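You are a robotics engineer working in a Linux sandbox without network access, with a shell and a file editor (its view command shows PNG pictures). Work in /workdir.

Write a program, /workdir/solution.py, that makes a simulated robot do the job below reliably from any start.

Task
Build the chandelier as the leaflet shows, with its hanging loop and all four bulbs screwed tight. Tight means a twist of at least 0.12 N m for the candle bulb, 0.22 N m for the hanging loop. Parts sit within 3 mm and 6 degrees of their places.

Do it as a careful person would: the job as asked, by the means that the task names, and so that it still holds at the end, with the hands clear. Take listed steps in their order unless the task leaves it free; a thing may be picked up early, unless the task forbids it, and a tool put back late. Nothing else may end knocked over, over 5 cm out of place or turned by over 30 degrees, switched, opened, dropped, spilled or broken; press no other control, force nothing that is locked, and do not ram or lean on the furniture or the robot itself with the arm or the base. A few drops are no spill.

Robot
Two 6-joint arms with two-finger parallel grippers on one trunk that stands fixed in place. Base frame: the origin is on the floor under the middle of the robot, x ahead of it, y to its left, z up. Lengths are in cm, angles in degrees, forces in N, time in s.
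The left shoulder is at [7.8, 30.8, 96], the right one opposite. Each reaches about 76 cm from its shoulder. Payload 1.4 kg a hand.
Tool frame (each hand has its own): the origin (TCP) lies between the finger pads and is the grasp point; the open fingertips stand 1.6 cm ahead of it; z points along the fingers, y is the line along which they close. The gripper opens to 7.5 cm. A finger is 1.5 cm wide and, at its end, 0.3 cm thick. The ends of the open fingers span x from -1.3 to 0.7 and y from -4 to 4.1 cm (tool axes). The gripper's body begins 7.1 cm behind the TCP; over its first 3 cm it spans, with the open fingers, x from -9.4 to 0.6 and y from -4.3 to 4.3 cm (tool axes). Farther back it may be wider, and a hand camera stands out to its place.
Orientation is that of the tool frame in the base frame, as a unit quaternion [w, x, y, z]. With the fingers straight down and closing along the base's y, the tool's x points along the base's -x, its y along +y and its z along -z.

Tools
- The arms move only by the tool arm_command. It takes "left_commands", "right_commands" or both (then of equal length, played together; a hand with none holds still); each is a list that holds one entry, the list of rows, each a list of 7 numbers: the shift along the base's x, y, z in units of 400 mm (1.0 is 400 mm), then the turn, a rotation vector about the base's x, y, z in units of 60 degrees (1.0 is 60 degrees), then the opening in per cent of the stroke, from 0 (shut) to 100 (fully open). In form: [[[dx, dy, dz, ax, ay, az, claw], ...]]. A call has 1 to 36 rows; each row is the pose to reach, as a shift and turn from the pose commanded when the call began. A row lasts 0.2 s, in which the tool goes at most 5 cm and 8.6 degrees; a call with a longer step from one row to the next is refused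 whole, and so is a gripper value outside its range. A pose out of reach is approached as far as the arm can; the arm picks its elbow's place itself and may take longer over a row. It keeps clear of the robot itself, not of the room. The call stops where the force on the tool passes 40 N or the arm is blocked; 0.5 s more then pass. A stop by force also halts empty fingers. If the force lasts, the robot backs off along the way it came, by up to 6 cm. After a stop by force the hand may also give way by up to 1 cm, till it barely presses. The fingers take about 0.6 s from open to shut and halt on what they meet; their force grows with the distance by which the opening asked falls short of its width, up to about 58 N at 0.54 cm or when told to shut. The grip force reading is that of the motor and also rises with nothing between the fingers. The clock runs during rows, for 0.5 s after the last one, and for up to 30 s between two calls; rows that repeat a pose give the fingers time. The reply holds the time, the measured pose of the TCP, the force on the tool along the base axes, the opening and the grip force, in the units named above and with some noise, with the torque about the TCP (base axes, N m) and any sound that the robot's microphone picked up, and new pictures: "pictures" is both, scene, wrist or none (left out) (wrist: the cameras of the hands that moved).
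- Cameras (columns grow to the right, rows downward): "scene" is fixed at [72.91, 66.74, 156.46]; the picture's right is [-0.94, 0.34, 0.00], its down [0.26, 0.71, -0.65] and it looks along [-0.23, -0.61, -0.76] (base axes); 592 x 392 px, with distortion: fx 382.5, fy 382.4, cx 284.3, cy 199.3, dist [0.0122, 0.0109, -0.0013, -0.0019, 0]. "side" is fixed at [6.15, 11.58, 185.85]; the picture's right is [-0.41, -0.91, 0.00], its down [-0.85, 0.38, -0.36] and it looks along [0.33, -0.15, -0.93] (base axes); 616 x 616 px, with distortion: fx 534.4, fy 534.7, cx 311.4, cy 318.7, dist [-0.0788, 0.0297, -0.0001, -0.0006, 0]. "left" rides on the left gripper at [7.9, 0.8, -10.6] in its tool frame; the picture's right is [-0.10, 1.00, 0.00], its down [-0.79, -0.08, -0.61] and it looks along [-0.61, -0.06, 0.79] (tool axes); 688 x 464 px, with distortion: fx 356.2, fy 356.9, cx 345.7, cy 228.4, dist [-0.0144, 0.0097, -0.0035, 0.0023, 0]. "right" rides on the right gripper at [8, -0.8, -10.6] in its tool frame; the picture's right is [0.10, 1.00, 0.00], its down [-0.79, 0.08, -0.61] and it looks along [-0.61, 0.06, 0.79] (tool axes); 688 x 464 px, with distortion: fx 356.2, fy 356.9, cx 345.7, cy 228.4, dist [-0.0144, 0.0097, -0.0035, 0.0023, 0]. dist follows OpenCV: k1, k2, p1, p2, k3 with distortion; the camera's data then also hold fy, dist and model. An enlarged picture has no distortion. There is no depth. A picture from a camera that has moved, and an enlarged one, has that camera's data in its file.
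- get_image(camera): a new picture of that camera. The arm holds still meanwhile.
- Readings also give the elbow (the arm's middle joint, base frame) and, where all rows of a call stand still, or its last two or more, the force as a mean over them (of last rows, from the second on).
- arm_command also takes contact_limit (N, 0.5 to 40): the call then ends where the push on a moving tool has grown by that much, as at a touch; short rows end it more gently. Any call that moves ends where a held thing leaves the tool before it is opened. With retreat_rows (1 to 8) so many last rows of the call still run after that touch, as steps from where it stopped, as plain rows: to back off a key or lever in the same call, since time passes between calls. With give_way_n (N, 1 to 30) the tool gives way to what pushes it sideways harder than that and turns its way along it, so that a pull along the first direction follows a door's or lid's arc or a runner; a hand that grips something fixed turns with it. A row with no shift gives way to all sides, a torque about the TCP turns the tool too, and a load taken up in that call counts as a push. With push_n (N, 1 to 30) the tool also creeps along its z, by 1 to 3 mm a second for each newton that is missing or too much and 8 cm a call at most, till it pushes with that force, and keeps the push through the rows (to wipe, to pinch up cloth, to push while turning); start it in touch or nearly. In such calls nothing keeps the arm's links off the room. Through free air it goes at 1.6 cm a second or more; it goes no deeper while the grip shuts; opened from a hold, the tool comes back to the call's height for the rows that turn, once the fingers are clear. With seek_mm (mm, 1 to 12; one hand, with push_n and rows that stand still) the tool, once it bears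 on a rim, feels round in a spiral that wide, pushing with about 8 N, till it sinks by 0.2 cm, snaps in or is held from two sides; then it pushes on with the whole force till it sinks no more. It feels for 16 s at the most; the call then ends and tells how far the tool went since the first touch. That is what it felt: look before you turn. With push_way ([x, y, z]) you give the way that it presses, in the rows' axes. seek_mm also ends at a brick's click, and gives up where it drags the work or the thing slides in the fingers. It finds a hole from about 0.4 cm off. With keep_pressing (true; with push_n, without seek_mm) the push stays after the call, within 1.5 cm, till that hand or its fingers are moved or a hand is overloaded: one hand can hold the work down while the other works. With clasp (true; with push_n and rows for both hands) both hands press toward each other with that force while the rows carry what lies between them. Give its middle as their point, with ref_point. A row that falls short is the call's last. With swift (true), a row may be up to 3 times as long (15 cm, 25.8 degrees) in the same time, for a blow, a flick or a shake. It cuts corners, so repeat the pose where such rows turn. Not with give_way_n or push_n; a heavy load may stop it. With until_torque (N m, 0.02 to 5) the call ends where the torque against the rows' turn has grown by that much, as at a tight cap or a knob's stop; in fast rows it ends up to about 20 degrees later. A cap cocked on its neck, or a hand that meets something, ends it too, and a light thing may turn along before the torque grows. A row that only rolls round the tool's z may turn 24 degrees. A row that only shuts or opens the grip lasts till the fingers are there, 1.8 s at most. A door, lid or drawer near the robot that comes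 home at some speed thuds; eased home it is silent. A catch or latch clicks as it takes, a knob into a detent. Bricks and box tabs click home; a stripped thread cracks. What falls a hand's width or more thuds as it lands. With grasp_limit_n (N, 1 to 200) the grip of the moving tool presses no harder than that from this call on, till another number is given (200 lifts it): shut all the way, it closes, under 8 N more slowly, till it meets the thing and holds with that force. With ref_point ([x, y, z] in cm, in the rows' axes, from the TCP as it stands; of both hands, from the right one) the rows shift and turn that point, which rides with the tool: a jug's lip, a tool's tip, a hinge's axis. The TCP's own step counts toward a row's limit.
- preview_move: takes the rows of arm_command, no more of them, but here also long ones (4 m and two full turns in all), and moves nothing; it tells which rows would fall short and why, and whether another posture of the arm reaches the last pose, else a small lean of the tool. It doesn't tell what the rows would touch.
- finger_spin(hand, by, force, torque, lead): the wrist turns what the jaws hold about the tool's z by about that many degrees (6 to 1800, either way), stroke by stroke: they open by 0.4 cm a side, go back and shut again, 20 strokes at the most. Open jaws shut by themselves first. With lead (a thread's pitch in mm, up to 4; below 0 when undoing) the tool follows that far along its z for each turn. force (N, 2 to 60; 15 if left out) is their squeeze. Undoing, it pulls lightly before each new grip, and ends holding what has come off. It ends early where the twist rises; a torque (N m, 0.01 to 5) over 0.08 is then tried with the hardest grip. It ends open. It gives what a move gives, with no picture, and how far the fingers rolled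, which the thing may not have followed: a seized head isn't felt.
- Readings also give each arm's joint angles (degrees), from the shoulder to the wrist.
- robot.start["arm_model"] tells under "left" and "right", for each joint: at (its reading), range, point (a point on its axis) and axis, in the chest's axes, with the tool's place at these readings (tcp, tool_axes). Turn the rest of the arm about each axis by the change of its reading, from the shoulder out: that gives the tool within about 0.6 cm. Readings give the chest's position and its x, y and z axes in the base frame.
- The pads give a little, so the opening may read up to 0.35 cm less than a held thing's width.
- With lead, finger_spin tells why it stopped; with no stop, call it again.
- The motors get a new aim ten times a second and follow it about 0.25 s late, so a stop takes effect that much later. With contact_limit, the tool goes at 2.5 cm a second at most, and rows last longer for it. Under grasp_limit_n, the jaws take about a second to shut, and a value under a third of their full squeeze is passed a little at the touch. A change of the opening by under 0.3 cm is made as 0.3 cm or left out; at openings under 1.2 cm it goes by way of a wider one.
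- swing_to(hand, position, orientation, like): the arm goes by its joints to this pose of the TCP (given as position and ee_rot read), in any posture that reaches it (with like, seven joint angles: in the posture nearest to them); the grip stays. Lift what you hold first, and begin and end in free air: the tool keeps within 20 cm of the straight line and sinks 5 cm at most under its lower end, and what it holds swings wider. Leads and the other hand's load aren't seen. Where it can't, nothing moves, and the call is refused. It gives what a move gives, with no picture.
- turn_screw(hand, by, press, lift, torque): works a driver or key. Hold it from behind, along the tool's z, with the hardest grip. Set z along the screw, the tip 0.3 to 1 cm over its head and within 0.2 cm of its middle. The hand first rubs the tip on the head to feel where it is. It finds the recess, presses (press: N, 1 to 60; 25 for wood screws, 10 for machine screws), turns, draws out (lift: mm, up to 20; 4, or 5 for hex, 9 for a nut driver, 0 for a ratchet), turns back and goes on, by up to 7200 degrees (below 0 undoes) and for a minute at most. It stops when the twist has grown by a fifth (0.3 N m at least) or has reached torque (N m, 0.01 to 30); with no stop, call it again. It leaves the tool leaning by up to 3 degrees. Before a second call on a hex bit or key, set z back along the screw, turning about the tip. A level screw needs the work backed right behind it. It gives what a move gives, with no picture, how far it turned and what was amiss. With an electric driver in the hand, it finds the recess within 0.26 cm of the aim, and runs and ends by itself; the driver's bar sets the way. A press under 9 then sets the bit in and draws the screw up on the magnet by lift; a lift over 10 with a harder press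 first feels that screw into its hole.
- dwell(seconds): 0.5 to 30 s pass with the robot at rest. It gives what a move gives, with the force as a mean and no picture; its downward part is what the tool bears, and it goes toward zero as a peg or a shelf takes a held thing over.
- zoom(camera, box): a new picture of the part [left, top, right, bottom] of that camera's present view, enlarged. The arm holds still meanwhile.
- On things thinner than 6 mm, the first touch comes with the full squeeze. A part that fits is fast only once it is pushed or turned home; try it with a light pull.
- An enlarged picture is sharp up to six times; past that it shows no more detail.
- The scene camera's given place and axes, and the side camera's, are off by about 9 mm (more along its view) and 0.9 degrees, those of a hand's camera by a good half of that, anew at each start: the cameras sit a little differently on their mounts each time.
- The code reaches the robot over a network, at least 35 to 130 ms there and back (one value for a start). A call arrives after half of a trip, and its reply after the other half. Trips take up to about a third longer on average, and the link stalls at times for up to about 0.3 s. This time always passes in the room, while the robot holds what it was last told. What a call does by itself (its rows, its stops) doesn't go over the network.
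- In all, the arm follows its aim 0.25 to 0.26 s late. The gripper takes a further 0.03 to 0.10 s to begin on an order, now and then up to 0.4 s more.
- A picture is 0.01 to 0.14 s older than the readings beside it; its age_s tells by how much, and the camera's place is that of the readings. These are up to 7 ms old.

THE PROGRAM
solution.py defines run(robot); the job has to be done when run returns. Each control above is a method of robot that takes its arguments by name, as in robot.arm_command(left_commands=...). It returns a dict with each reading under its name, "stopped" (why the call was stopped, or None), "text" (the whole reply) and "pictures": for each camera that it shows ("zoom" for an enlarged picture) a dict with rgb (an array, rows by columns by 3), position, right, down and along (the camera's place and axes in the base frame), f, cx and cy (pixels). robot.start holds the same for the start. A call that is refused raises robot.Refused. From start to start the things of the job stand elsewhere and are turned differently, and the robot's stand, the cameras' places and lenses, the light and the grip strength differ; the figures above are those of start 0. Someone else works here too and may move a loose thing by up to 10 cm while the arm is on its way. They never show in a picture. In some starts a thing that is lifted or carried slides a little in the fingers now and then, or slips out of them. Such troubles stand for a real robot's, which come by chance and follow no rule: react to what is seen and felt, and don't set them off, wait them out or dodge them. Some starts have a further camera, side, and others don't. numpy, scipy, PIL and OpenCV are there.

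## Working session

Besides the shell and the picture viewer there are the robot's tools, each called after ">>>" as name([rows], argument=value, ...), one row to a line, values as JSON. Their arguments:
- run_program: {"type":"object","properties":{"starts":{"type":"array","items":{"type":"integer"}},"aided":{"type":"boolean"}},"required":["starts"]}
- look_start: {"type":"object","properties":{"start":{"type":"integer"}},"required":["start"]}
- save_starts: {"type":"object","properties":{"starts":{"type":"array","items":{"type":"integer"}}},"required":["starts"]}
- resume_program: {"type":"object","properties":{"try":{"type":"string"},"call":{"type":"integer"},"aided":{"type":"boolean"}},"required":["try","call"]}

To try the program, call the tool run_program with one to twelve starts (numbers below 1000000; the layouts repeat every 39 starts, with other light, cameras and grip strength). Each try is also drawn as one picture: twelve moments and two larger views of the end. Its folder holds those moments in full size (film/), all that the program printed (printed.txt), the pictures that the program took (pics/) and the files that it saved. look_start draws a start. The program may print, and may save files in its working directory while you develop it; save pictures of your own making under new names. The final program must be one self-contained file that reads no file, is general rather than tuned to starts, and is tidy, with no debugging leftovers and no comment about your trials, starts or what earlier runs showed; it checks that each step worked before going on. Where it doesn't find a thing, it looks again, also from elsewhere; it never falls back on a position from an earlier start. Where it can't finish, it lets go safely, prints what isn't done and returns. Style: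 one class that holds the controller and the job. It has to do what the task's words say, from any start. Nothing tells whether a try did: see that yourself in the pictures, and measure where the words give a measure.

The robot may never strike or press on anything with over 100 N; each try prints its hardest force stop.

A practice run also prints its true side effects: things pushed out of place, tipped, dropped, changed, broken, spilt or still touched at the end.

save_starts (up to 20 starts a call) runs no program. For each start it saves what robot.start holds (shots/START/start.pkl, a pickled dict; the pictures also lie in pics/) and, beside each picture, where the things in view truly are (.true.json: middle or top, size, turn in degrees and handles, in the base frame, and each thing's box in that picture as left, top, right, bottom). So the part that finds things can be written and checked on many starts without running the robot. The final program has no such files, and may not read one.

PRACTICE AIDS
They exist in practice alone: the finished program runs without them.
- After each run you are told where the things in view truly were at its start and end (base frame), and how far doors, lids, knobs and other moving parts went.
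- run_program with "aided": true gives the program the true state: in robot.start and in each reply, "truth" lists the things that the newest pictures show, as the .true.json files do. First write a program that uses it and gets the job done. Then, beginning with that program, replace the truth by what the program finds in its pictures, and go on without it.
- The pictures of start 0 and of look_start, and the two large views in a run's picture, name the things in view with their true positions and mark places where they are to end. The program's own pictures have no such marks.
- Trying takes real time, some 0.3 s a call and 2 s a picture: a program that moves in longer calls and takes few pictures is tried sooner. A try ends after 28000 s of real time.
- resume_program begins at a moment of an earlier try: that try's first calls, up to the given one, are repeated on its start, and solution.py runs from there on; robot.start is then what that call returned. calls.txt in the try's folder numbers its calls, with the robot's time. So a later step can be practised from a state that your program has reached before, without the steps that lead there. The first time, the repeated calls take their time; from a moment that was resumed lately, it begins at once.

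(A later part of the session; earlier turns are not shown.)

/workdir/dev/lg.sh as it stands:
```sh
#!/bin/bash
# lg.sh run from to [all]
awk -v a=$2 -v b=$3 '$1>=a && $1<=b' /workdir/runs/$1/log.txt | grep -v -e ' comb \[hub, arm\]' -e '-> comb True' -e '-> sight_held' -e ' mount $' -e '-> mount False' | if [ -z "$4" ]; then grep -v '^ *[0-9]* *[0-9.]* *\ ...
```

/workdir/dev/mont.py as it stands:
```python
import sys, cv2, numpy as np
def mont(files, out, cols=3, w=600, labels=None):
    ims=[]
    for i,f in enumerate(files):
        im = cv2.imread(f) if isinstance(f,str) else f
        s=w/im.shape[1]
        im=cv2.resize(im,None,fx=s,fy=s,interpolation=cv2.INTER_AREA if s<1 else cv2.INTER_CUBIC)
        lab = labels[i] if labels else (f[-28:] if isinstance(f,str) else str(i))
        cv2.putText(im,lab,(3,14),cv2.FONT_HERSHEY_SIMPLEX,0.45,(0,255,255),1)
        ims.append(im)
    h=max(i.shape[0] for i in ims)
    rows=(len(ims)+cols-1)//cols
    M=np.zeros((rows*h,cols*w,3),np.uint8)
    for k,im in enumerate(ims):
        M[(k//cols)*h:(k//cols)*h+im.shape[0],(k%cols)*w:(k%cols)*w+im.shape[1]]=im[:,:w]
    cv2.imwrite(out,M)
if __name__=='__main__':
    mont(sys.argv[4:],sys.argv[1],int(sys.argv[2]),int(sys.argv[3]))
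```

```bash
cd /workdir/dev; W=260 ./lg.sh 029_start10 790 925 all | head -230
```

```text
 790 1538.9 -> grip 4.50 
 791 1540.8 . r 6 [46.97 -31.9 80.74] miss [.01 -.05 -.09 .18 .31 -.11] [4. -1. -3.] op 4.5
 792 1540.8 -> sight_loose True bulb@[47.08 -31.6 75.63] .64 
 792 1540.8 mount
 792 1540.8 -> choose {cost=5.78 item=bulb@[47.08 -31.6 75.63] seat=seat:bulb-90 hand=right grasp=<[-.89 . 4.52] tilt 82 yaw 180> opening=5.74 drop=0.86 yaw=120.00} 
 792 1540.8 take
 793 1542.4 . r 2 [47.03 -31.6 81.05] miss [-.05 .01 .02 -.16 .02 .12] [-10. 1. 1.] op 5.71
 794 1542.4 -> sight_loose True bulb@[47.07 -31.51 75.64] .62 
 795 1544.3 . r 5 [46.85 -31.56 77.87] miss [-.22 -.05 -.16 .06 .52 -.06] [-3. 1. 1.] op 5.71
 796 1545.9 . r 5 [46.99 -31.56 76.57] miss [-.08 .11 .03 -.05 .07 -.07] [-. -. .] op 5.71
 797 1547.5 -> grip 3.17 
 798 1549.3 . r 6 [47.01 -31.41 80.76] miss [.16 .12 . .15 -.27 -.14] [-. 1. -2.] op 3.17 tip [.82 -21.65 -6.19]
 798 1549.3 insert
 799 1554.7 . r 23 [42.09 -8.57 92.2] miss [.1 -.12 -.34 .18 .68 .16] [3. . -1.] op 3.17 tip [.08 -.09 1.47]
 799 1554.7 feel_socket
 800 1556.8 . r 7 [41.1 -12.02 92.69] miss [.03 -.16 .19 .06 -.35 -.18] [4. 1. -2.] op 3.17 tip [-.77 -3.7 1.97]
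 802 1556.8 fit sight_held .43 share 1.33 [-.16 .08 -.27 -.05 -.13 .7]
 802 1556.8 fit sight_base .41 share .29 [-.49 .08 .23 -. -.02 -.]
 802 1556.8 fit sight_base .16 share .32 [.15 -.03 .03 .04 -.02 .]
 802 1556.8 -> aim_at <[41.74 -7.52 84.91] tilt 0 yaw -45> cpu .8
 803 1561.7 . r 16 [41.4 -8.32 91.01] miss [-.16 -.09 -.08 .26 -.02 -.14] [-6. -2. 1.] op 3.17 tip [-.42 -.48 .42]
 804 1563.7 . r 7 [41.41 -8.21 90.4] miss [-.07 -.1 .28 .1 .48 .04] F[-. -. -1.2] [-5. -3. 4.] op 3.17 tip [-.27 -.67 -.18]
 804 1563.7 tip [-.27 -.67 -.18]
 805 1565.8 . r 8 [41.41 -8.02 90.42] miss [-.13 -.3 .33 .33 .93 -.34] F[.21 .77 -1.2] [-4. -6. 5.] op 3.17 tip [-.35 -.4 -.16]
 805 1565.8 tip [-.35 -.4 -.16]
 806 1568.1 . r 8 [41.56 -7.84 90.43] miss [-.04 -.36 .34 .53 .48 -.07] F[.21 .77 -1.2] [-3. -5. 4.] op 3.17 tip [-.19 -.15 -.15]
 806 1568.1 tip [-.19 -.15 -.15]
 807 1570.3 . r 8 [41.67 -7.66 90.45] miss [. -.42 .36 .25 .57 -.15] F[.21 .77 -1.2] [-5. -6. 4.] op 3.17 tip [-.09 .01 -.14]
 807 1570.3 tip [-.09 .01 -.14]
 808 1572.7 . r 9 [41.8 -7.47 90.47] miss [.05 -.52 .38 .49 .63 -.46] F[.21 .77 -1.2] [-5. -6. 5.] op 3.17 tip [.03 .21 -.11]
 808 1572.7 tip [.03 .21 -.11]
 809 1575.9 . r 13 [41.57 -8. 90.3] miss [-.03 -.05 .75 .5 -.72 .67] F[-. -. -1.2] [-3. -4. 6.] op 3.17 tip [.02 .2 -.24]
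 809 1575.9 tip [.02 .2 -.24]
 810 1577.3 . r 4 [41.6 -8.04 92.27] miss [.03 -.04 .08 .09 .3 .04] [. . -1.] op 3.17 tip [.03 .16 1.74]
 810 1577.3 feel_socket
 811 1579.3 . r 7 [40.88 -11.54 92.43] miss [.15 .02 .12 -.25 -.32 -.14] [7. 1. -3.] op 3.17 tip [-.69 -3.4 1.89]
 813 1579.3 fit sight_held .45 share 1.34 [.01 .01 -.12 -.01 1.53 .12]
 813 1579.3 fit sight_base .22 share .28 [.04 .11 .26 -.03 . .]
 813 1579.3 fit sight_base .15 share .30 [. .01 .06 .06 .01 -.]
 813 1579.3 -> aim_at <[41.77 -7.4 84.92] tilt 0 yaw -45> cpu .6
 814 1583.8 . r 16 [41.76 -7.9 90.91] miss [.11 .05 -. -.16 .05 .09] [-2. -1. 2.] op 3.17 tip [.14 .79 .48]
 815 1585.8 . r 7 [41.59 -7.9 90.38] miss [.04 -.08 .4 .06 -1.13 .11] F[-. -. -1.2] [-. . 4.] op 3.17 tip [.25 .5 -.04]
 815 1585.8 tip [.25 .5 -.04]
 816 1587.8 . r 7 [41.35 -8.35 90.19] miss [-.21 -.06 .1 .13 -.3 .11] F[-.2 -.78 -1.2] [-1. 1. 3.] op 3.17 tip [-.11 .16 -.23]
 816 1587.8 tip [-.11 .16 -.23]
 817 1589.4 . r 5 [41.46 -8.62 90.19] miss [-.04 -.08 .1 .2 -.64 .21] F[-.2 -.78 -1.2] [-3. . 4.] op 3.17 tip [-. -.06 -.23]
 817 1589.4 tip [-. -.06 -.23]
 818 1590.8 . r 4 [41.45 -8.86 90.19] miss [. -.08 .1 .01 -.66 .14] F[-.2 -.78 -1.2] [. 1. -1.] op 3.17 tip [-.02 -.32 -.24]
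 818 1590.8 tip [-.02 -.32 -.24]
 819 1592.4 . r 5 [41.13 -9.18 90.01] miss [-.25 -.11 -.07 -.01 .91 .02] F[-.2 -.78 -1.2] [1. 1. -1.] op 3.17 tip [-.45 -.64 -.42]
 819 1592.4 tip [-.45 -.64 -.42]
 820 1594.6 . r 8 [41.08 -8.75 89.24] miss [-.12 -.07 -.45 .02 1.34 -.27] F[-. -. -1.2] [. -1. -4.] op 3.17 tip [-.76 -.53 -1.3]
 820 1594.6 tip [-.76 -.53 -1.3]
 821 1596.0 . r 4 [40.98 -8.74 92.31] miss [-.09 .01 .11 -.08 -.01 -.06] [1. -. -4.] op 3.17 tip [-.75 -.7 1.77]
 821 1596.0 feel_socket
 822 1597.8 . r 6 [40.71 -11.56 92.17] miss [-.06 -. -.12 .1 .22 .14] [2. 2. -2.] op 3.17 tip [-.85 -3.68 1.63]
 824 1597.8 fit sight_held .47 share 1.36 [.03 .01 -.07 -.01 .27 .12]
 824 1597.8 -> aim_at <[41.74 -7.52 84.68] tilt 0 yaw -45> 
 825 1602.1 . r 15 [41.3 -8.1 90.76] miss [-.06 .02 -.09 .03 -.09 -.] [-3. -1. .] op 3.17 tip [-.3 -.39 .4]
 826 1604.1 . r 7 [41.15 -8.22 89.34] miss [-.12 -.26 -.56 -.5 .87 -.6] F[-. -. -1.2] [-. . 2.] op 3.17 tip [-.32 -.88 -1.02]
 826 1604.1 tip [-.32 -.88 -1.02]
 827 1606.2 . r 8 [41.3 -8.19 91.07] miss [-.04 -.08 .22 .11 -.18 .07] [1. 1. -1.] op 3.17 tip [-.18 -.66 .72]
 828 1608.5 . r 8 [41.03 -8.27 89.1] miss [-.35 -.15 -.79 -.65 1.59 -.58] F[-. -. -1.2] [-1. . -1.] op 3.17 tip [-.7 -.61 -1.26]
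 828 1608.5 tip [-.7 -.61 -1.26]
 829 1610.6 . r 8 [41.29 -8.05 90.94] miss [-.06 .07 .09 .16 -. .33] [. . -3.] op 3.17 tip [-.21 -.5 .58]
 830 1612.8 . r 8 [41.16 -8.24 89.37] miss [-.22 -.09 -.52 -.48 .76 -.26] F[-. -. -1.2] [. . 1.] op 3.17 tip [-.31 -.88 -.98]
 830 1612.8 tip [-.31 -.88 -.98]
 831 1615.2 . r 9 [40.8 -7.65 88.58] miss [-.64 .12 -.47 -.11 1.95 .58] F[.19 .78 -1.2] [-1. -2. 3.] op 3.17 tip [-.93 .01 -1.77]
 831 1615.2 tip [-.93 .01 -1.77]
 832 1617.4 . r 8 [40.25 -8.11 88.17] miss [-.21 -.07 -.35 -.39 1.26 -.37] F[-. -. -1.2] [1. . 2.] op 3.17 tip [-1.11 -.26 -2.14]
 832 1617.4 tip [-1.11 -.26 -2.14]
 833 1619.0 . r 5 [40.32 -8.19 92.14] miss [.07 -.08 -.04 .01 .29 -.01] [-1. 1. -3.] op 3.17 tip [-1.17 -.17 1.82]
 833 1619.0 feel_socket
 834 1621.0 . r 7 [40.77 -11.48 92.32] miss [-. .03 .01 -.16 .02 -.29] [3. 1. -3.] op 3.17 tip [-.61 -3.44 2.01]
 836 1621.0 fit sight_held .45 share 1.33 [-. .02 -.02 -.01 .17 .14]
 836 1621.0 fit sight_base .15 share .22 [.2 -.23 .19 -.01 -. .]
 836 1621.0 fit sight_base .07 share .24 [.07 -.06 -.02 . -.01 -.]
 836 1621.0 -> aim_at <[41.94 -7.74 84.86] tilt 0 yaw -45> cpu .6
 837 1625.4 . r 15 [42.19 -8.34 90.88] miss [.1 -.03 -.01 -.09 -.3 -.3] [-2. -1. 2.] op 3.17 tip [.16 .72 .49]
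 838 1627.3 . r 7 [42.26 -8.24 90.39] miss [.19 .07 .44 .14 -.89 .26] F[-. -. -1.2] [-2. -2. 7.] op 3.17 tip [.38 .66 .]
 838 1627.3 tip [.38 .66 .]
 839 1628.7 . r 4 [41.93 -8.26 90.65] miss [-.07 -.1 -.23 -.05 .56 -.03] [2. 2. -2.] op 3.17 tip [.04 .48 .26]
 840 1630.5 . r 6 [42.1 -8.3 90.4] miss [.03 . .46 .13 -.95 .52] F[-. -. -1.2] [-2. . 6.] op 3.17 tip [.23 .57 .01]
 840 1630.5 tip [.23 .57 .01]
 841 1632.6 . r 7 [42.11 -8.61 90.34] miss [.09 .08 .24 .1 -.49 .01] F[-.19 -.78 -1.2] [. 2. 5.] op 3.17 tip [.17 .33 -.05]
 841 1632.6 tip [.17 .33 -.05]
 842 1634.5 . r 7 [42.07 -8.82 90.34] miss [.13 .08 .23 .15 -.44 .2] F[-.19 -.78 -1.2] [2. -. 5.] op 3.17 tip [.17 .05 -.05]
 842 1634.5 tip [.17 .05 -.05]
 843 1636.5 . r 7 [42.06 -9.06 90.33] miss [.16 .1 .22 .05 -.71 .27] F[-.19 -.78 -1.2] [1. 2. 4.] op 3.17 tip [.14 -.14 -.06]
 843 1636.5 tip [.14 -.14 -.06]
 844 1638.5 . r 7 [41.98 -9.35 90.15] miss [.16 .08 .05 .15 .34 .13] F[-.19 -.78 -1.2] [2. 1. 4.] op 3.17 tip [.01 -.47 -.24]
 844 1638.5 tip [.01 -.47 -.24]
 845 1640.9 . r 9 [42.19 -8.78 90.27] miss [.14 .05 .55 .86 -1.01 .54] F[-. -. -1.2] [. -1. .] op 3.17 tip [.09 -.17 -.22]
 845 1640.9 tip [.09 -.17 -.22]
 846 1642.3 . r 4 [42.2 -8.68 92.26] miss [. .12 .06 .17 -.56 .14] [-. -. -3.] op 3.17 tip [.22 -.19 1.78]
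 846 1642.3 feel_socket
 847 1644.1 . r 6 [40.81 -11.59 92.38] miss [-.09 -.06 .07 -.05 -.07 .05] [2. . -3.] op 3.17 tip [-1.19 -3.37 1.88]
 849 1644.1 fit sight_held .42 share 1.32 [-. -.01 .03 -. -.15 .03]
 849 1644.1 fit sight_base .27 share .20 [.61 -.23 .2 -.02 -.01 .]
 849 1644.1 fit sight_base .01 share .24 [.05 -.03 -.03 . -.01 -.]
 849 1644.1 -> aim_at <[42.34 -7.74 84.87] tilt 0 yaw -45> cpu .8
 850 1648.7 . r 15 [42.13 -8.38 90.98] miss [-.09 .04 -.07 .12 .05 -.2] [-4. -1. -.] op 3.17 tip [-.33 -.36 .43]
 851 1650.7 . r 7 [41.96 -8.55 89.49] miss [-.19 -.25 -.6 -.77 1.46 -.6] F[-. -. -1.2] [-2. . 1.] op 3.17 tip [-.42 -.9 -1.06]
 851 1650.7 tip [-.42 -.9 -1.06]
 852 1652.9 . r 8 [42.26 -8.41 90.98] miss [.07 -.03 -.05 -.21 .4 .21] [. 2. -2.] op 3.17 tip [-.09 -.63 .43]
 853 1654.9 . r 7 [42.09 -8.66 89.66] miss [-.13 -.23 -.41 -.42 1.45 -.19] F[-. -. -1.2] [-1. . 2.] op 3.17 tip [-.36 -.86 -.89]
 853 1654.9 tip [-.36 -.86 -.89]
 854 1656.9 . r 7 [42.37 -8.35 90.98] miss [.15 .07 -.07 .05 .28 -.23] [1. -1. -2.] op 3.17 tip [-.1 -.34 .43]
 855 1658.8 . r 7 [42.23 -8.39 90.35] miss [.02 .03 .25 .01 -.39 .06] F[-. -. -1.2] [-1. -1. 4.] op 3.17 tip [-.09 -.56 -.2]
 855 1658.8 tip [-.09 -.56 -.2]
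 856 1660.8 . r 7 [42.16 -8.15 90.39] miss [-.01 -.24 .35 .19 .04 -.15] F[.17 .78 -1.2] [-5. -4. 5.] op 3.17 tip [-.08 -.47 -.16]
 856 1660.8 tip [-.08 -.47 -.16]
 857 1662.8 . r 7 [42.26 -7.96 90.37] miss [.03 -.3 .33 .26 .09 -.23] F[.17 .78 -1.2] [-4. -4. 4.] op 3.17 tip [-.09 -.11 -.18]
 857 1662.8 tip [-.09 -.11 -.18]
 858 1665.0 . r 8 [42.3 -7.88 90.41] miss [.02 -.46 .36 .39 .16 -.54] F[.17 .78 -1.2] [-5. -6. 3.] op 3.17 tip [-.06 -.02 -.14]
 858 1665.0 tip [-.06 -.02 -.14]
 859 1667.6 . r 10 [42.57 -7.66 90.4] miss [.22 -.53 .36 .26 .23 -.6] F[.17 .78 -1.2] [-4. -5. 5.] op 3.17 tip [.2 .19 -.15]
 859 1667.6 tip [.2 .19 -.15]
 860 1670.8 . r 13 [42.49 -8.24 90.27] miss [.07 -.09 .77 .31 -.88 .75] F[-. -. -1.2] [-. -2. 5.] op 3.17 tip [.31 .13 -.23]
 860 1670.8 tip [.31 .13 -.23]
 861 1672.2 . r 4 [42.45 -8.34 92.23] miss [-.04 -.1 .04 .06 .09 .29] [. 1. -4.] op 3.17 tip [.26 .04 1.73]
 861 1672.2 -> insert SETBACK the candle bulb does not go onto its seat cpu 4.5
 861 1672.2 -> mount SETBACK the candle bulb does not go onto its seat cpu 5.1
 861 1672.2 PRINT Setback: the candle bulb does not go onto its seat.
 862 1673.0 -> grip 3.17 
 862 1673.0 set_down
 863 1678.7 . r 24 [46.91 -31.44 80.46] miss [-.17 .07 -.08 -.07 .18 .66] [-4. . -.] op 3.17 tip [.77 -21.65 -6.06]
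 864 1678.7 fit sight_held .54 share .84 [-.03 -.02 .04 .02 .63 -.31]
 865 1680.6 . r 5 [46.75 -31.33 77.19] miss [-.05 .07 .22 -.06 -.12 .25] [-1. . 1.] op 3.17 tip [.64 -21.4 -9.56]
 866 1682.5 . r 6 [46.92 -31.36 76.23] miss [.12 .05 .02 .18 .07 .04] F[-. -. -.8] [7. -. 2.] op 3.17 tip [.82 -21.76 -10.49]
 867 1683.5 -> grip 4.57 
 868 1685.3 . r 6 [47.03 -31.43 80.7] miss [.08 .04 .03 -.04 -.1 -.11] [-. -. -2.] op 4.57
 869 1685.3 -> sight_loose True bulb@[47.04 -31.57 75.66] .63 
 869 1685.3 mount
 869 1685.3 -> choose {cost=8.34 item=bulb@[47.04 -31.57 75.66] seat=seat:bulb-90 hand=right grasp=<[-.89 . 4.52] tilt 82 yaw 180> opening=5.74 drop=0.86 yaw=120.00} 
 869 1685.3 take
 870 1686.9 . r 2 [47.11 -31.55 81.08] miss [.07 .03 .02 .1 -.13 .35] [-7. 1. 1.] op 5.78
 871 1686.9 -> sight_loose True bulb@[47.02 -31.53 75.65] .61 
 872 1688.9 . r 5 [46.89 -31.48 78.1] miss [-.13 .07 .06 .28 .25 .22] [-. . 2.] op 5.78
 873 1690.7 . r 6 [46.75 -31.61 76.24] miss [-.27 -.08 -.29 -.22 .87 -.32] [. . .] op 5.78
 874 1691.9 . r 3 [46.96 -31.52 76.32] miss [-.06 .11 -.22 .27 .26 .09] [3. -. -1.] op 5.78
 875 1693.5 -> grip 3.17 
 876 1695.4 . r 6 [47.48 -31.51 81.3] miss [.33 -. .2 .2 -.28 .3] [-5. . -2.] op 3.17 tip [1.14 -21.74 -5.43]
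 876 1695.4 insert
 877 1701.5 . r 26 [41.61 -8.45 92.67] miss [.12 -.08 .11 .75 .09 .11] [2. -1. 1.] op 3.17 tip [-.61 .1 1.99]
 877 1701.5 feel_socket
 878 1703.6 . r 7 [40.74 -11.54 92.58] miss [.1 -.01 .09 .46 .25 -.01] [3. 1. -2.] op 3.17 tip [-1.36 -3.29 1.89]
 880 1703.6 fit sight_held .47 share 1.38 [.14 .04 .12 -.03 1.35 .49]
 880 1703.6 fit sight_base .31 share .29 [.29 -.11 .15 .05 .03 .]
 880 1703.6 fit sight_base .12 share .31 [-.01 -.07 .08 .01 -. -.]
 880 1703.6 -> aim_at <[42.03 -7.63 84.81] tilt 0 yaw -45> cpu .7
 881 1708.0 . r 14 [41.72 -8.52 91.23] miss [-.08 -.01 -.11 -.1 .29 -.22] [-2. -1. 1.] op 3.17 tip [-.37 -.42 .39]
 882 1709.9 . r 7 [41.67 -8.63 89.76] miss [-.14 -.12 -.62 -.69 1.02 -.43] F[-. -. -1.2] [. -1. 2.] op 3.17 tip [-.36 -.76 -1.08]
 882 1709.9 tip [-.36 -.76 -1.08]
 883 1712.1 . r 8 [41.79 -8.43 91.53] miss [.05 -.01 .21 .1 -.35 .45] [4. 1. -4.] op 3.17 tip [-.09 -.59 .7]
 884 1714.4 . r 8 [41.55 -8.62 89.85] miss [-.26 -.11 -.52 -.34 1.2 -.25] F[-. -. -1.2] [. -1. 2.] op 3.17 tip [-.45 -.81 -.99]
 884 1714.4 tip [-.45 -.81 -.99]
 885 1716.6 . r 8 [41.71 -8.54 91.2] miss [-.14 .06 -.12 -.05 .54 .25] [-. 1. -3.] op 3.17 tip [-.35 -.52 .37]
 886 1718.6 . r 7 [41.59 -8.63 89.92] miss [-.24 -.08 -.45 -.45 1.13 -.1] F[-. -. -1.2] [. . 2.] op 3.17 tip [-.49 -.69 -.92]
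 886 1718.6 tip [-.49 -.69 -.92]
 887 1721.0 . r 9 [41.55 -8.3 89.35] miss [-.3 -.21 -.26 -.24 1.14 -.4] F[.21 .77 -1.2] [-3. -3. 4.] op 3.17 tip [-.47 -.44 -1.49]
 887 1721.0 tip [-.47 -.44 -1.49]
 888 1723.5 . r 10 [41.08 -9.02 88.48] miss [-.27 -.11 -.56 -.12 1.22 -.35] F[-. -. -1.2] [-. . -1.] op 3.17 tip [-.76 -.65 -2.29]
 888 1723.5 tip [-.76 -.65 -2.29]
 889 1725.2 . r 5 [40.94 -9.08 92.64] miss [-.14 -.06 -.02 .11 .17 -.01] [-1. 2. -5.] op 3.17 tip [-.97 -.61 1.87]
 889 1725.2 feel_socket
 890 1726.9 . r 6 [40.64 -11.76 92.66] miss [.11 -.04 .03 -.14 -.06 -.36] [3. 1. -3.] op 3.17 tip [-1.15 -3.3 1.89]
 892 1726.9 fit sight_held .50 share 1.35 [.03 .03 -.05 -.02 .22 .28]
 892 1726.9 fit sight_base .30 share .27 [.22 -.14 .23 -.03 -.02 .]
 892 1726.9 fit sight_base .24 share .28 [-.04 .02 .05 . .01 -.]
 892 1726.9 -> aim_at <[41.95 -7.65 84.88] tilt 0 yaw -45> cpu .7
 893 1731.4 . r 15 [41.81 -8.48 91.22] miss [.08 -.06 -.01 -.06 -.41 .11] [-5. -1. 4.] op 3.17 tip [.16 .68 .49]
 894 1733.4 . r 7 [41.63 -8.34 90.43] miss [-.1 .08 .15 .22 -.5 .38] F[-. -. -1.2] [-3. -1. 5.] op 3.17 tip [.09 .68 -.29]
 894 1733.4 tip [.09 .68 -.29]
 895 1735.6 . r 8 [41.69 -8.68 90.41] miss [. .15 .27 .16 -.81 .36] F[-.22 -.77 -1.2] [-2. 1. 3.] op 3.17 tip [.22 .24 -.3]
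 895 1735.6 tip [.22 .24 -.3]
 896 1737.6 . r 7 [41.58 -9.07 90.36] miss [.01 -.08 .22 .15 -1.19 .16] F[-.22 -.77 -1.2] [-1. 3. 1.] op 3.17 tip [.14 -.15 -.35]
 896 1737.6 tip [.14 -.15 -.35]
 897 1739.3 . r 5 [41.43 -9.36 90.03] miss [-.09 -.12 -.09 -.08 .71 .17] F[-.22 -.77 -1.2] [1. 1. -2.] op 3.17 tip [-.22 -.37 -.7]
 897 1739.3 tip [-.22 -.37 -.7]
 898 1741.5 . r 8 [41.43 -8.96 89.43] miss [-.1 -.12 -.34 -.39 1.08 -.51] F[-. -. -1.2] [-2. -1. 1.] op 3.17 tip [-.5 -.36 -1.45]
 898 1741.5 tip [-.5 -.36 -1.45]
 898 1741.5 -> feel_socket <[41.45 -8.01 84.88] tilt 0 yaw -45> cpu .8
 898 1741.5 lower
 898 1741.5 tip [. . -.95]
 898 1741.5 tip [. . -.95]
 898 1741.5 tip [. . -.95]
 898 1741.5 -> lower True 
 899 1742.4 . r 1 [41.42 -8.92 89.44] miss [-.01 .04 .01 -.06 -.05 .07] F[-. -. -.5] [-1. . -2.] op 3.17 tip [-.4 -.5 -1.44]
 900 1743.4 -> grip 4.55 
 901 1745.4 . r 7 [41.55 -8.9 97.08] miss [-.01 .01 .07 .01 -.57 .15] [-. -. -2.] op 4.55
 901 1745.4 finish
 901 1745.4 inspect
 902 1745.4 fit height_of .05 share .60 [.01 . 1.03 .06 .27 .]
 903 1749.8 . r 17 [39.12 -8.06 100.46] miss [-.08 -.03 .06 -.18 -.01 .05] [-6. -4. -5.] op 4.55
 904 1749.8 fit sight_base .11 share .56 [-.03 .16 -.01 .04 .01 .18]
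 904 1749.8 find_chandelier
 905 1752.4 . r 8 [28.81 -3.14 98.35] miss [.07 .04 -.14 -.07 .15 -.] [. . -.] op 4.55
 906 1752.4 fit sight_base .31 share .88 [.1 .23 .01 .11 .07 49.84]
 907 1765.6 . r 11 [33.69 -7.44 97.97] miss [-.18 -.03 .22 -.06 .08 -.21] [2. 2. 1.] op 4.55
 908 1765.6 fit sight_base .32 share .84 [-.02 .32 .03 .02 -.05 45.32]
 909 1778.6 . r 9 [28.26 -8.52 100.83] miss [.09 -.03 .03 .21 -.35 -.22] [6. 2. 3.] op 4.55
 910 1778.6 fit sight_base .29 share .83 [.12 .25 .02 -.02 -.02 45.18]
 911 1792.1 . r 5 [26.84 -7.1 98.73] miss [.13 -.03 .01 -. -.34 .06] [2. 2. 3.] op 4.55
 912 1792.1 fit sight_base .26 share .85 [.17 .18 .03 -.05 -.09 45.08]
 912 1792.1 -> find_chandelier SETBACK the chandelier is not where it stood cpu 45.6
 912 1792.1 -> inspect SETBACK the chandelier is not where it stood cpu 46.2
 912 1792.1 -> finish SETBACK the chandelier is not where it stood cpu 46.2
 912 1792.1 -> mount SETBACK the chandelier is not where it stood cpu 49.0
 912 1792.1 PRINT Setback: the chandelier is not where it stood.
 912 1792.1 mount
 912 1792.1 finish
 912 1792.1 inspect
 913 1792.1 fit sight_base .20 share .74 [.57 .51 .04 .06 -.01 .32]
 914 1807.3 . r 11 [38.66 -7.1 99.55] miss [-.06 .1 -.16 .02 .26 .06] [-4. -3. -2.] op 4.55
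 915 1807.3 fit sight_base .11 share .43 [.63 .79 .03 .01 -.01 -.01]
 915 1807.3 find_chandelier
 916 1810.1 . r 9 [26.1 -.04 99.69] miss [.24 .02 -.17 -.12 .11 .21] [. -2. -1.] op 4.55
 917 1810.1 fit sight_base .32 share .86 [.13 .12 .05 .03 -.01 45.41]
 918 1822.5 . r 13 [31.38 -5.87 96.37] miss [-.16 -.01 .29 .18 .26 -.21] [3. 4. 2.] op 4.55
 919 1822.5 fit sight_base .32 share .71 [-.01 .26 .05 .09 . 45.26]
 920 1836.4 . r 10 [22.55 -6.96 102.9] miss [.18 . .01 -.22 -.38 .08] [2. 2. 1.] op 4.55
 921 1836.4 fit sight_base .27 share .93 [.38 .32 . .09 .04 49.73]
 922 1847.2 . r 7 [24.25 -1.18 101.48] miss [-.06 -.01 -.11 -.07 -.11 .28] [-2. -4. -3.] op 4.55
 923 1847.2 fit sight_base .31 share .91 [.22 .12 .01 .05 .01 45.35]
 923 1847.2 -> find_chandelier SETBACK the chandelier is not where it stood cpu 38.0
 923 1847.2 -> inspect SETBACK the chandelier is not where it stood cpu 38.6
 923 1847.2 -> finish SETBACK the chandelier is not where it stood cpu 38.6
 923 1847.2 -> mount SETBACK the chandelier is not where it stood cpu 38.6
 923 1847.2 PRINT Setback: the chandelier is not where it stood.
```

```bash
cd /workdir; ls runs/029_start10 | head -30; ls runs/029_start10/v08* runs/029_start10/v09* | tr '\n' ' '; ls runs/029_start10/film; grep -n "stopped" runs/029_start10/log.txt | head; cd dev; W=260 ./lg.sh 029_start10 770 791 all
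```

```text
calls.txt
film
film.png
log.txt
pics
printed.txt
replies.pkl
solution.py
state_0495_mount.pkl
state_0504_mount.pkl
state_0528_mount.pkl
state_0549_mount.pkl
state_0573_mount.pkl
state_0596_mount.pkl
state_0617_mount.pkl
state_0638_screw.pkl
state_0689_mount.pkl
state_0712_screw.pkl
state_0763_mount.pkl
state_0792_mount.pkl
state_0869_mount.pkl
state_0912_mount.pkl
state_end.pkl
v0497_sight_loose.jpg
v0504_sight_loose.jpg
v0506_sight_loose.jpg
v0514_aim_at.jpg
v0517_aim_at.jpg
v0527_height_of.jpg
v0530_sight_loose.jpg
runs/029_start10/v0802_aim_at.jpg runs/029_start10/v0813_aim_at.jpg runs/029_start10/v0824_aim_at.jpg runs/029_start10/v0836_aim_at.jpg runs/029_start10/v0849_aim_at.jpg runs/029_start10/v0869_sight_loose.jpg runs/029_start10/v0871_sight_loose.jpg runs/029_start10/v0880_aim_at.jpg runs/029_start10/v0892_aim_at.jpg runs/029_start10/v0902_height_of.jpg runs/029_start10/v0904_height_of.jpg runs/029_start10/v0913_height_of.jpg runs/029_start10/v0915_height_of.jpg 00_0s.png
01_64s.png
02_124s.png
03_211s.png
04_292s.png
05_445s.png
06_619s.png
07_900s.png
08_1051s.png
09_1296s.png
10_1515s.png
11_1847s.png
545: 783 1526.8    ! stopped in row 3 (right hand): the force on the tool passed its limit at 40 N (the readings are from after the stop); the commanded pose is now the measured one stopped in row 3 (right hand): the force on the tool passed its limit at 40 N (the readings are from after the stop); the commanded pose is now the measured one
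547: 783 1526.8   -> feel_socket SETBACK the right arm was stopped: stopped in row 3 (right hand): the force on t cpu 0.7
548: 783 1526.8  -> insert SETBACK the right arm was stopped: stopped in row 3 (right hand): the force on t cpu 0.8
549: 783 1526.8 -> mount SETBACK the right arm was stopped: stopped in row 3 (right hand): the force on t cpu 1.3
550: 783 1526.8 PRINT Setback: the right arm was stopped: stopped in row 3 (right hand): the force on the tool passed its limit at 40 N (the readings are from after the stop); the commanded pose is now the measured one.
 770 1505.1 . r 22 [42.1 -8.15 92.84] miss [.04 .01 .29 .27 -.07 .14] [4. -. -1.] op 3.2 tip [17.68 -.09 2.25]
 770 1505.1 feel_socket
 771 1507.0 . r 7 [41.24 -11.52 92.52] miss [.06 -.08 .06 .14 -.14 .3] [3. 1. -2.] op 3.2 tip [16.9 -3.69 1.92]
 773 1507.0 fit sight_held .46 share 1.35 [.02 .06 -.03 -.04 .72 .48]
 773 1507.0 fit sight_base .45 share .29 [-.08 -.3 .27 -.02 -.02 .01]
 773 1507.0 fit sight_base .16 share .32 [-.08 -.28 .04 .03 .01 .]
 773 1507.0 -> aim_at <[42.22 -7.59 84.91] tilt 0 yaw -45> cpu .5
 774 1511.2 . r 14 [41.99 -8.39 91.21] miss [-.02 .04 -.05 .22 .4 -.18] [-2. -1. 2.] op 3.2 tip [-.32 -.35 .44]
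 775 1513.2 . r 7 [42.16 -8.32 90.75] miss [.16 .11 .43 .09 -.94 .26] F[-. -. -1.2] [2. -. 3.] op 3.2 tip [.06 -.47 -.02]
 775 1513.2 tip [.06 -.47 -.02]
 776 1514.5 . r 4 [41.91 -8.45 91.22] miss [-.11 -.02 -.04 .09 .21 .3] [-1. 2. -3.] op 3.2 tip [-.18 -.77 .45]
 777 1516.5 . r 7 [41.78 -8.56 90.69] miss [-.23 -.13 .39 .59 .53 .62] F[-. -. -1.2] [-3. -4. 6.] op 3.2 tip [-.44 -.66 -.07]
 777 1516.5 tip [-.44 -.66 -.07]
 778 1518.1 . r 5 [42.09 -8.46 91.24] miss [.06 -.03 -.03 -.07 -.19 -.05] [. . -3.] op 3.2 tip [-.19 -.44 .47]
 779 1520.1 . r 7 [42.21 -8.35 90.75] miss [.19 .08 .43 .09 -.9 .09] F[-. -. -1.2] [-1. -1. 4.] op 3.2 tip [.09 -.49 -.02]
 779 1520.1 tip [.09 -.49 -.02]
 780 1522.1 . r 7 [42.26 -8.01 90.73] miss [.14 .08 .28 .07 -.82 .21] F[.21 .77 -1.2] [-2. -2. 2.] op 3.2 tip [.13 -.16 -.04]
 780 1522.1 tip [.13 -.16 -.04]
 781 1523.9 . r 6 [42.35 -7.65 90.64] miss [.16 .2 .19 .19 -.83 .15] F[.21 .77 -1.2] [-2. -2. 1.] op 3.2 tip [.22 .22 -.12]
 781 1523.9 tip [.22 .22 -.12]
 782 1525.6 . r 5 [42.25 -7.48 90.31] miss [-. .14 -.14 -.07 -.11 .08] F[.21 .77 -1.2] [-1. . 1.] op 3.2 tip [.07 .37 -.46]
 782 1525.6 tip [.07 .37 -.46]
 783 1526.8 ! stopped in row 3 (right hand): the force on the tool passed its limit at 40 N (the readings are from after the stop); the commanded pose is now the measured one stopped in row 3 (right hand): the force on the tool passed its limit at 40 N (the re
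 783 1526.8 . r 9 [42.23 -7.43 90.41] miss [.1 .58 .61 -5.33 .87 .44] F[-. -. -1.2] [-. -. 2.] op 3.2 tip [.21 .35 -.35]
 783 1526.8 -> feel_socket SETBACK the right arm was stopped: stopped in row 3 (right hand): the force on t cpu .7
 783 1526.8 -> insert SETBACK the right arm was stopped: stopped in row 3 (right hand): the force on t cpu .8
 783 1526.8 -> mount SETBACK the right arm was stopped: stopped in row 3 (right hand): the force on t cpu 1.3
 783 1526.8 PRINT Setback: the right arm was stopped: stopped in row 3 (right hand): the force on the tool passed its limit at 40 N (the readings are from after the stop); the commanded pose is now the measured one.
 784 1527.5 -> grip 3.20 
 785 1528.9 . r 4 [42.22 -7.6 92.51] miss [-.01 -.17 -.33 .03 .35 -.15] [-. -1. -4.] op 3.2 tip [.06 .36 1.75]
 785 1528.9 set_down
 786 1534.1 . r 22 [47.05 -31.87 80.54] miss [-.03 .01 .01 .09 .52 .09] [. 1. 1.] op 3.2 tip [.9 -22.12 -6.28]
 787 1534.1 fit sight_held .55 share .84 [-.03 -.02 -.16 .01 2.85 -.35]
 788 1536.2 . r 5 [47.02 -31.8 77.22] miss [.1 .02 .1 -.4 -.03 -.09] [6. -1. -2.] op 3.2 tip [.94 -21.94 -9.72]
 789 1537.9 . r 6 [46.85 -31.83 76.34] miss [-.07 -.01 -.02 .07 .45 .03] F[-. -. -.8] [-6. 1. 3.] op 3.2 tip [.76 -22.33 -10.55]
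 790 1538.9 -> grip 4.50 
 791 1540.8 . r 6 [46.97 -31.9 80.74] miss [.01 -.05 -.09 .18 .31 -.11] [4. -1. -3.] op 4.5
```

```bash
cd /workdir; r=runs/029_start10; python dev/mont.py /tmp/m.png 2 800 $r/v0802_aim_at.jpg $r/v0892_aim_at.jpg $r/v0902_height_of.jpg $r/v0904_height_of.jpg $r/v0913_height_of.jpg $r/v0915_height_of.jpg; ls $r/pics | tail -30 | tr '\n' ' '
```

```text
942_zoom.json 942_zoom.png 953_right.json 953_right.png 954_zoom.json 954_zoom.png 964_right.json 964_right.png 966_right.json 966_right.png 968_right.json 968_right.png 970_right.json 970_right.png 973_right.json 973_right.png 975_right.json 975_right.png 976_right.json 976_right.png 978_right.json 978_right.png 980_right.json 980_right.png 982_right.json 982_right.png 984_right.json 984_right.png 986_right.json 986_right.png 
```

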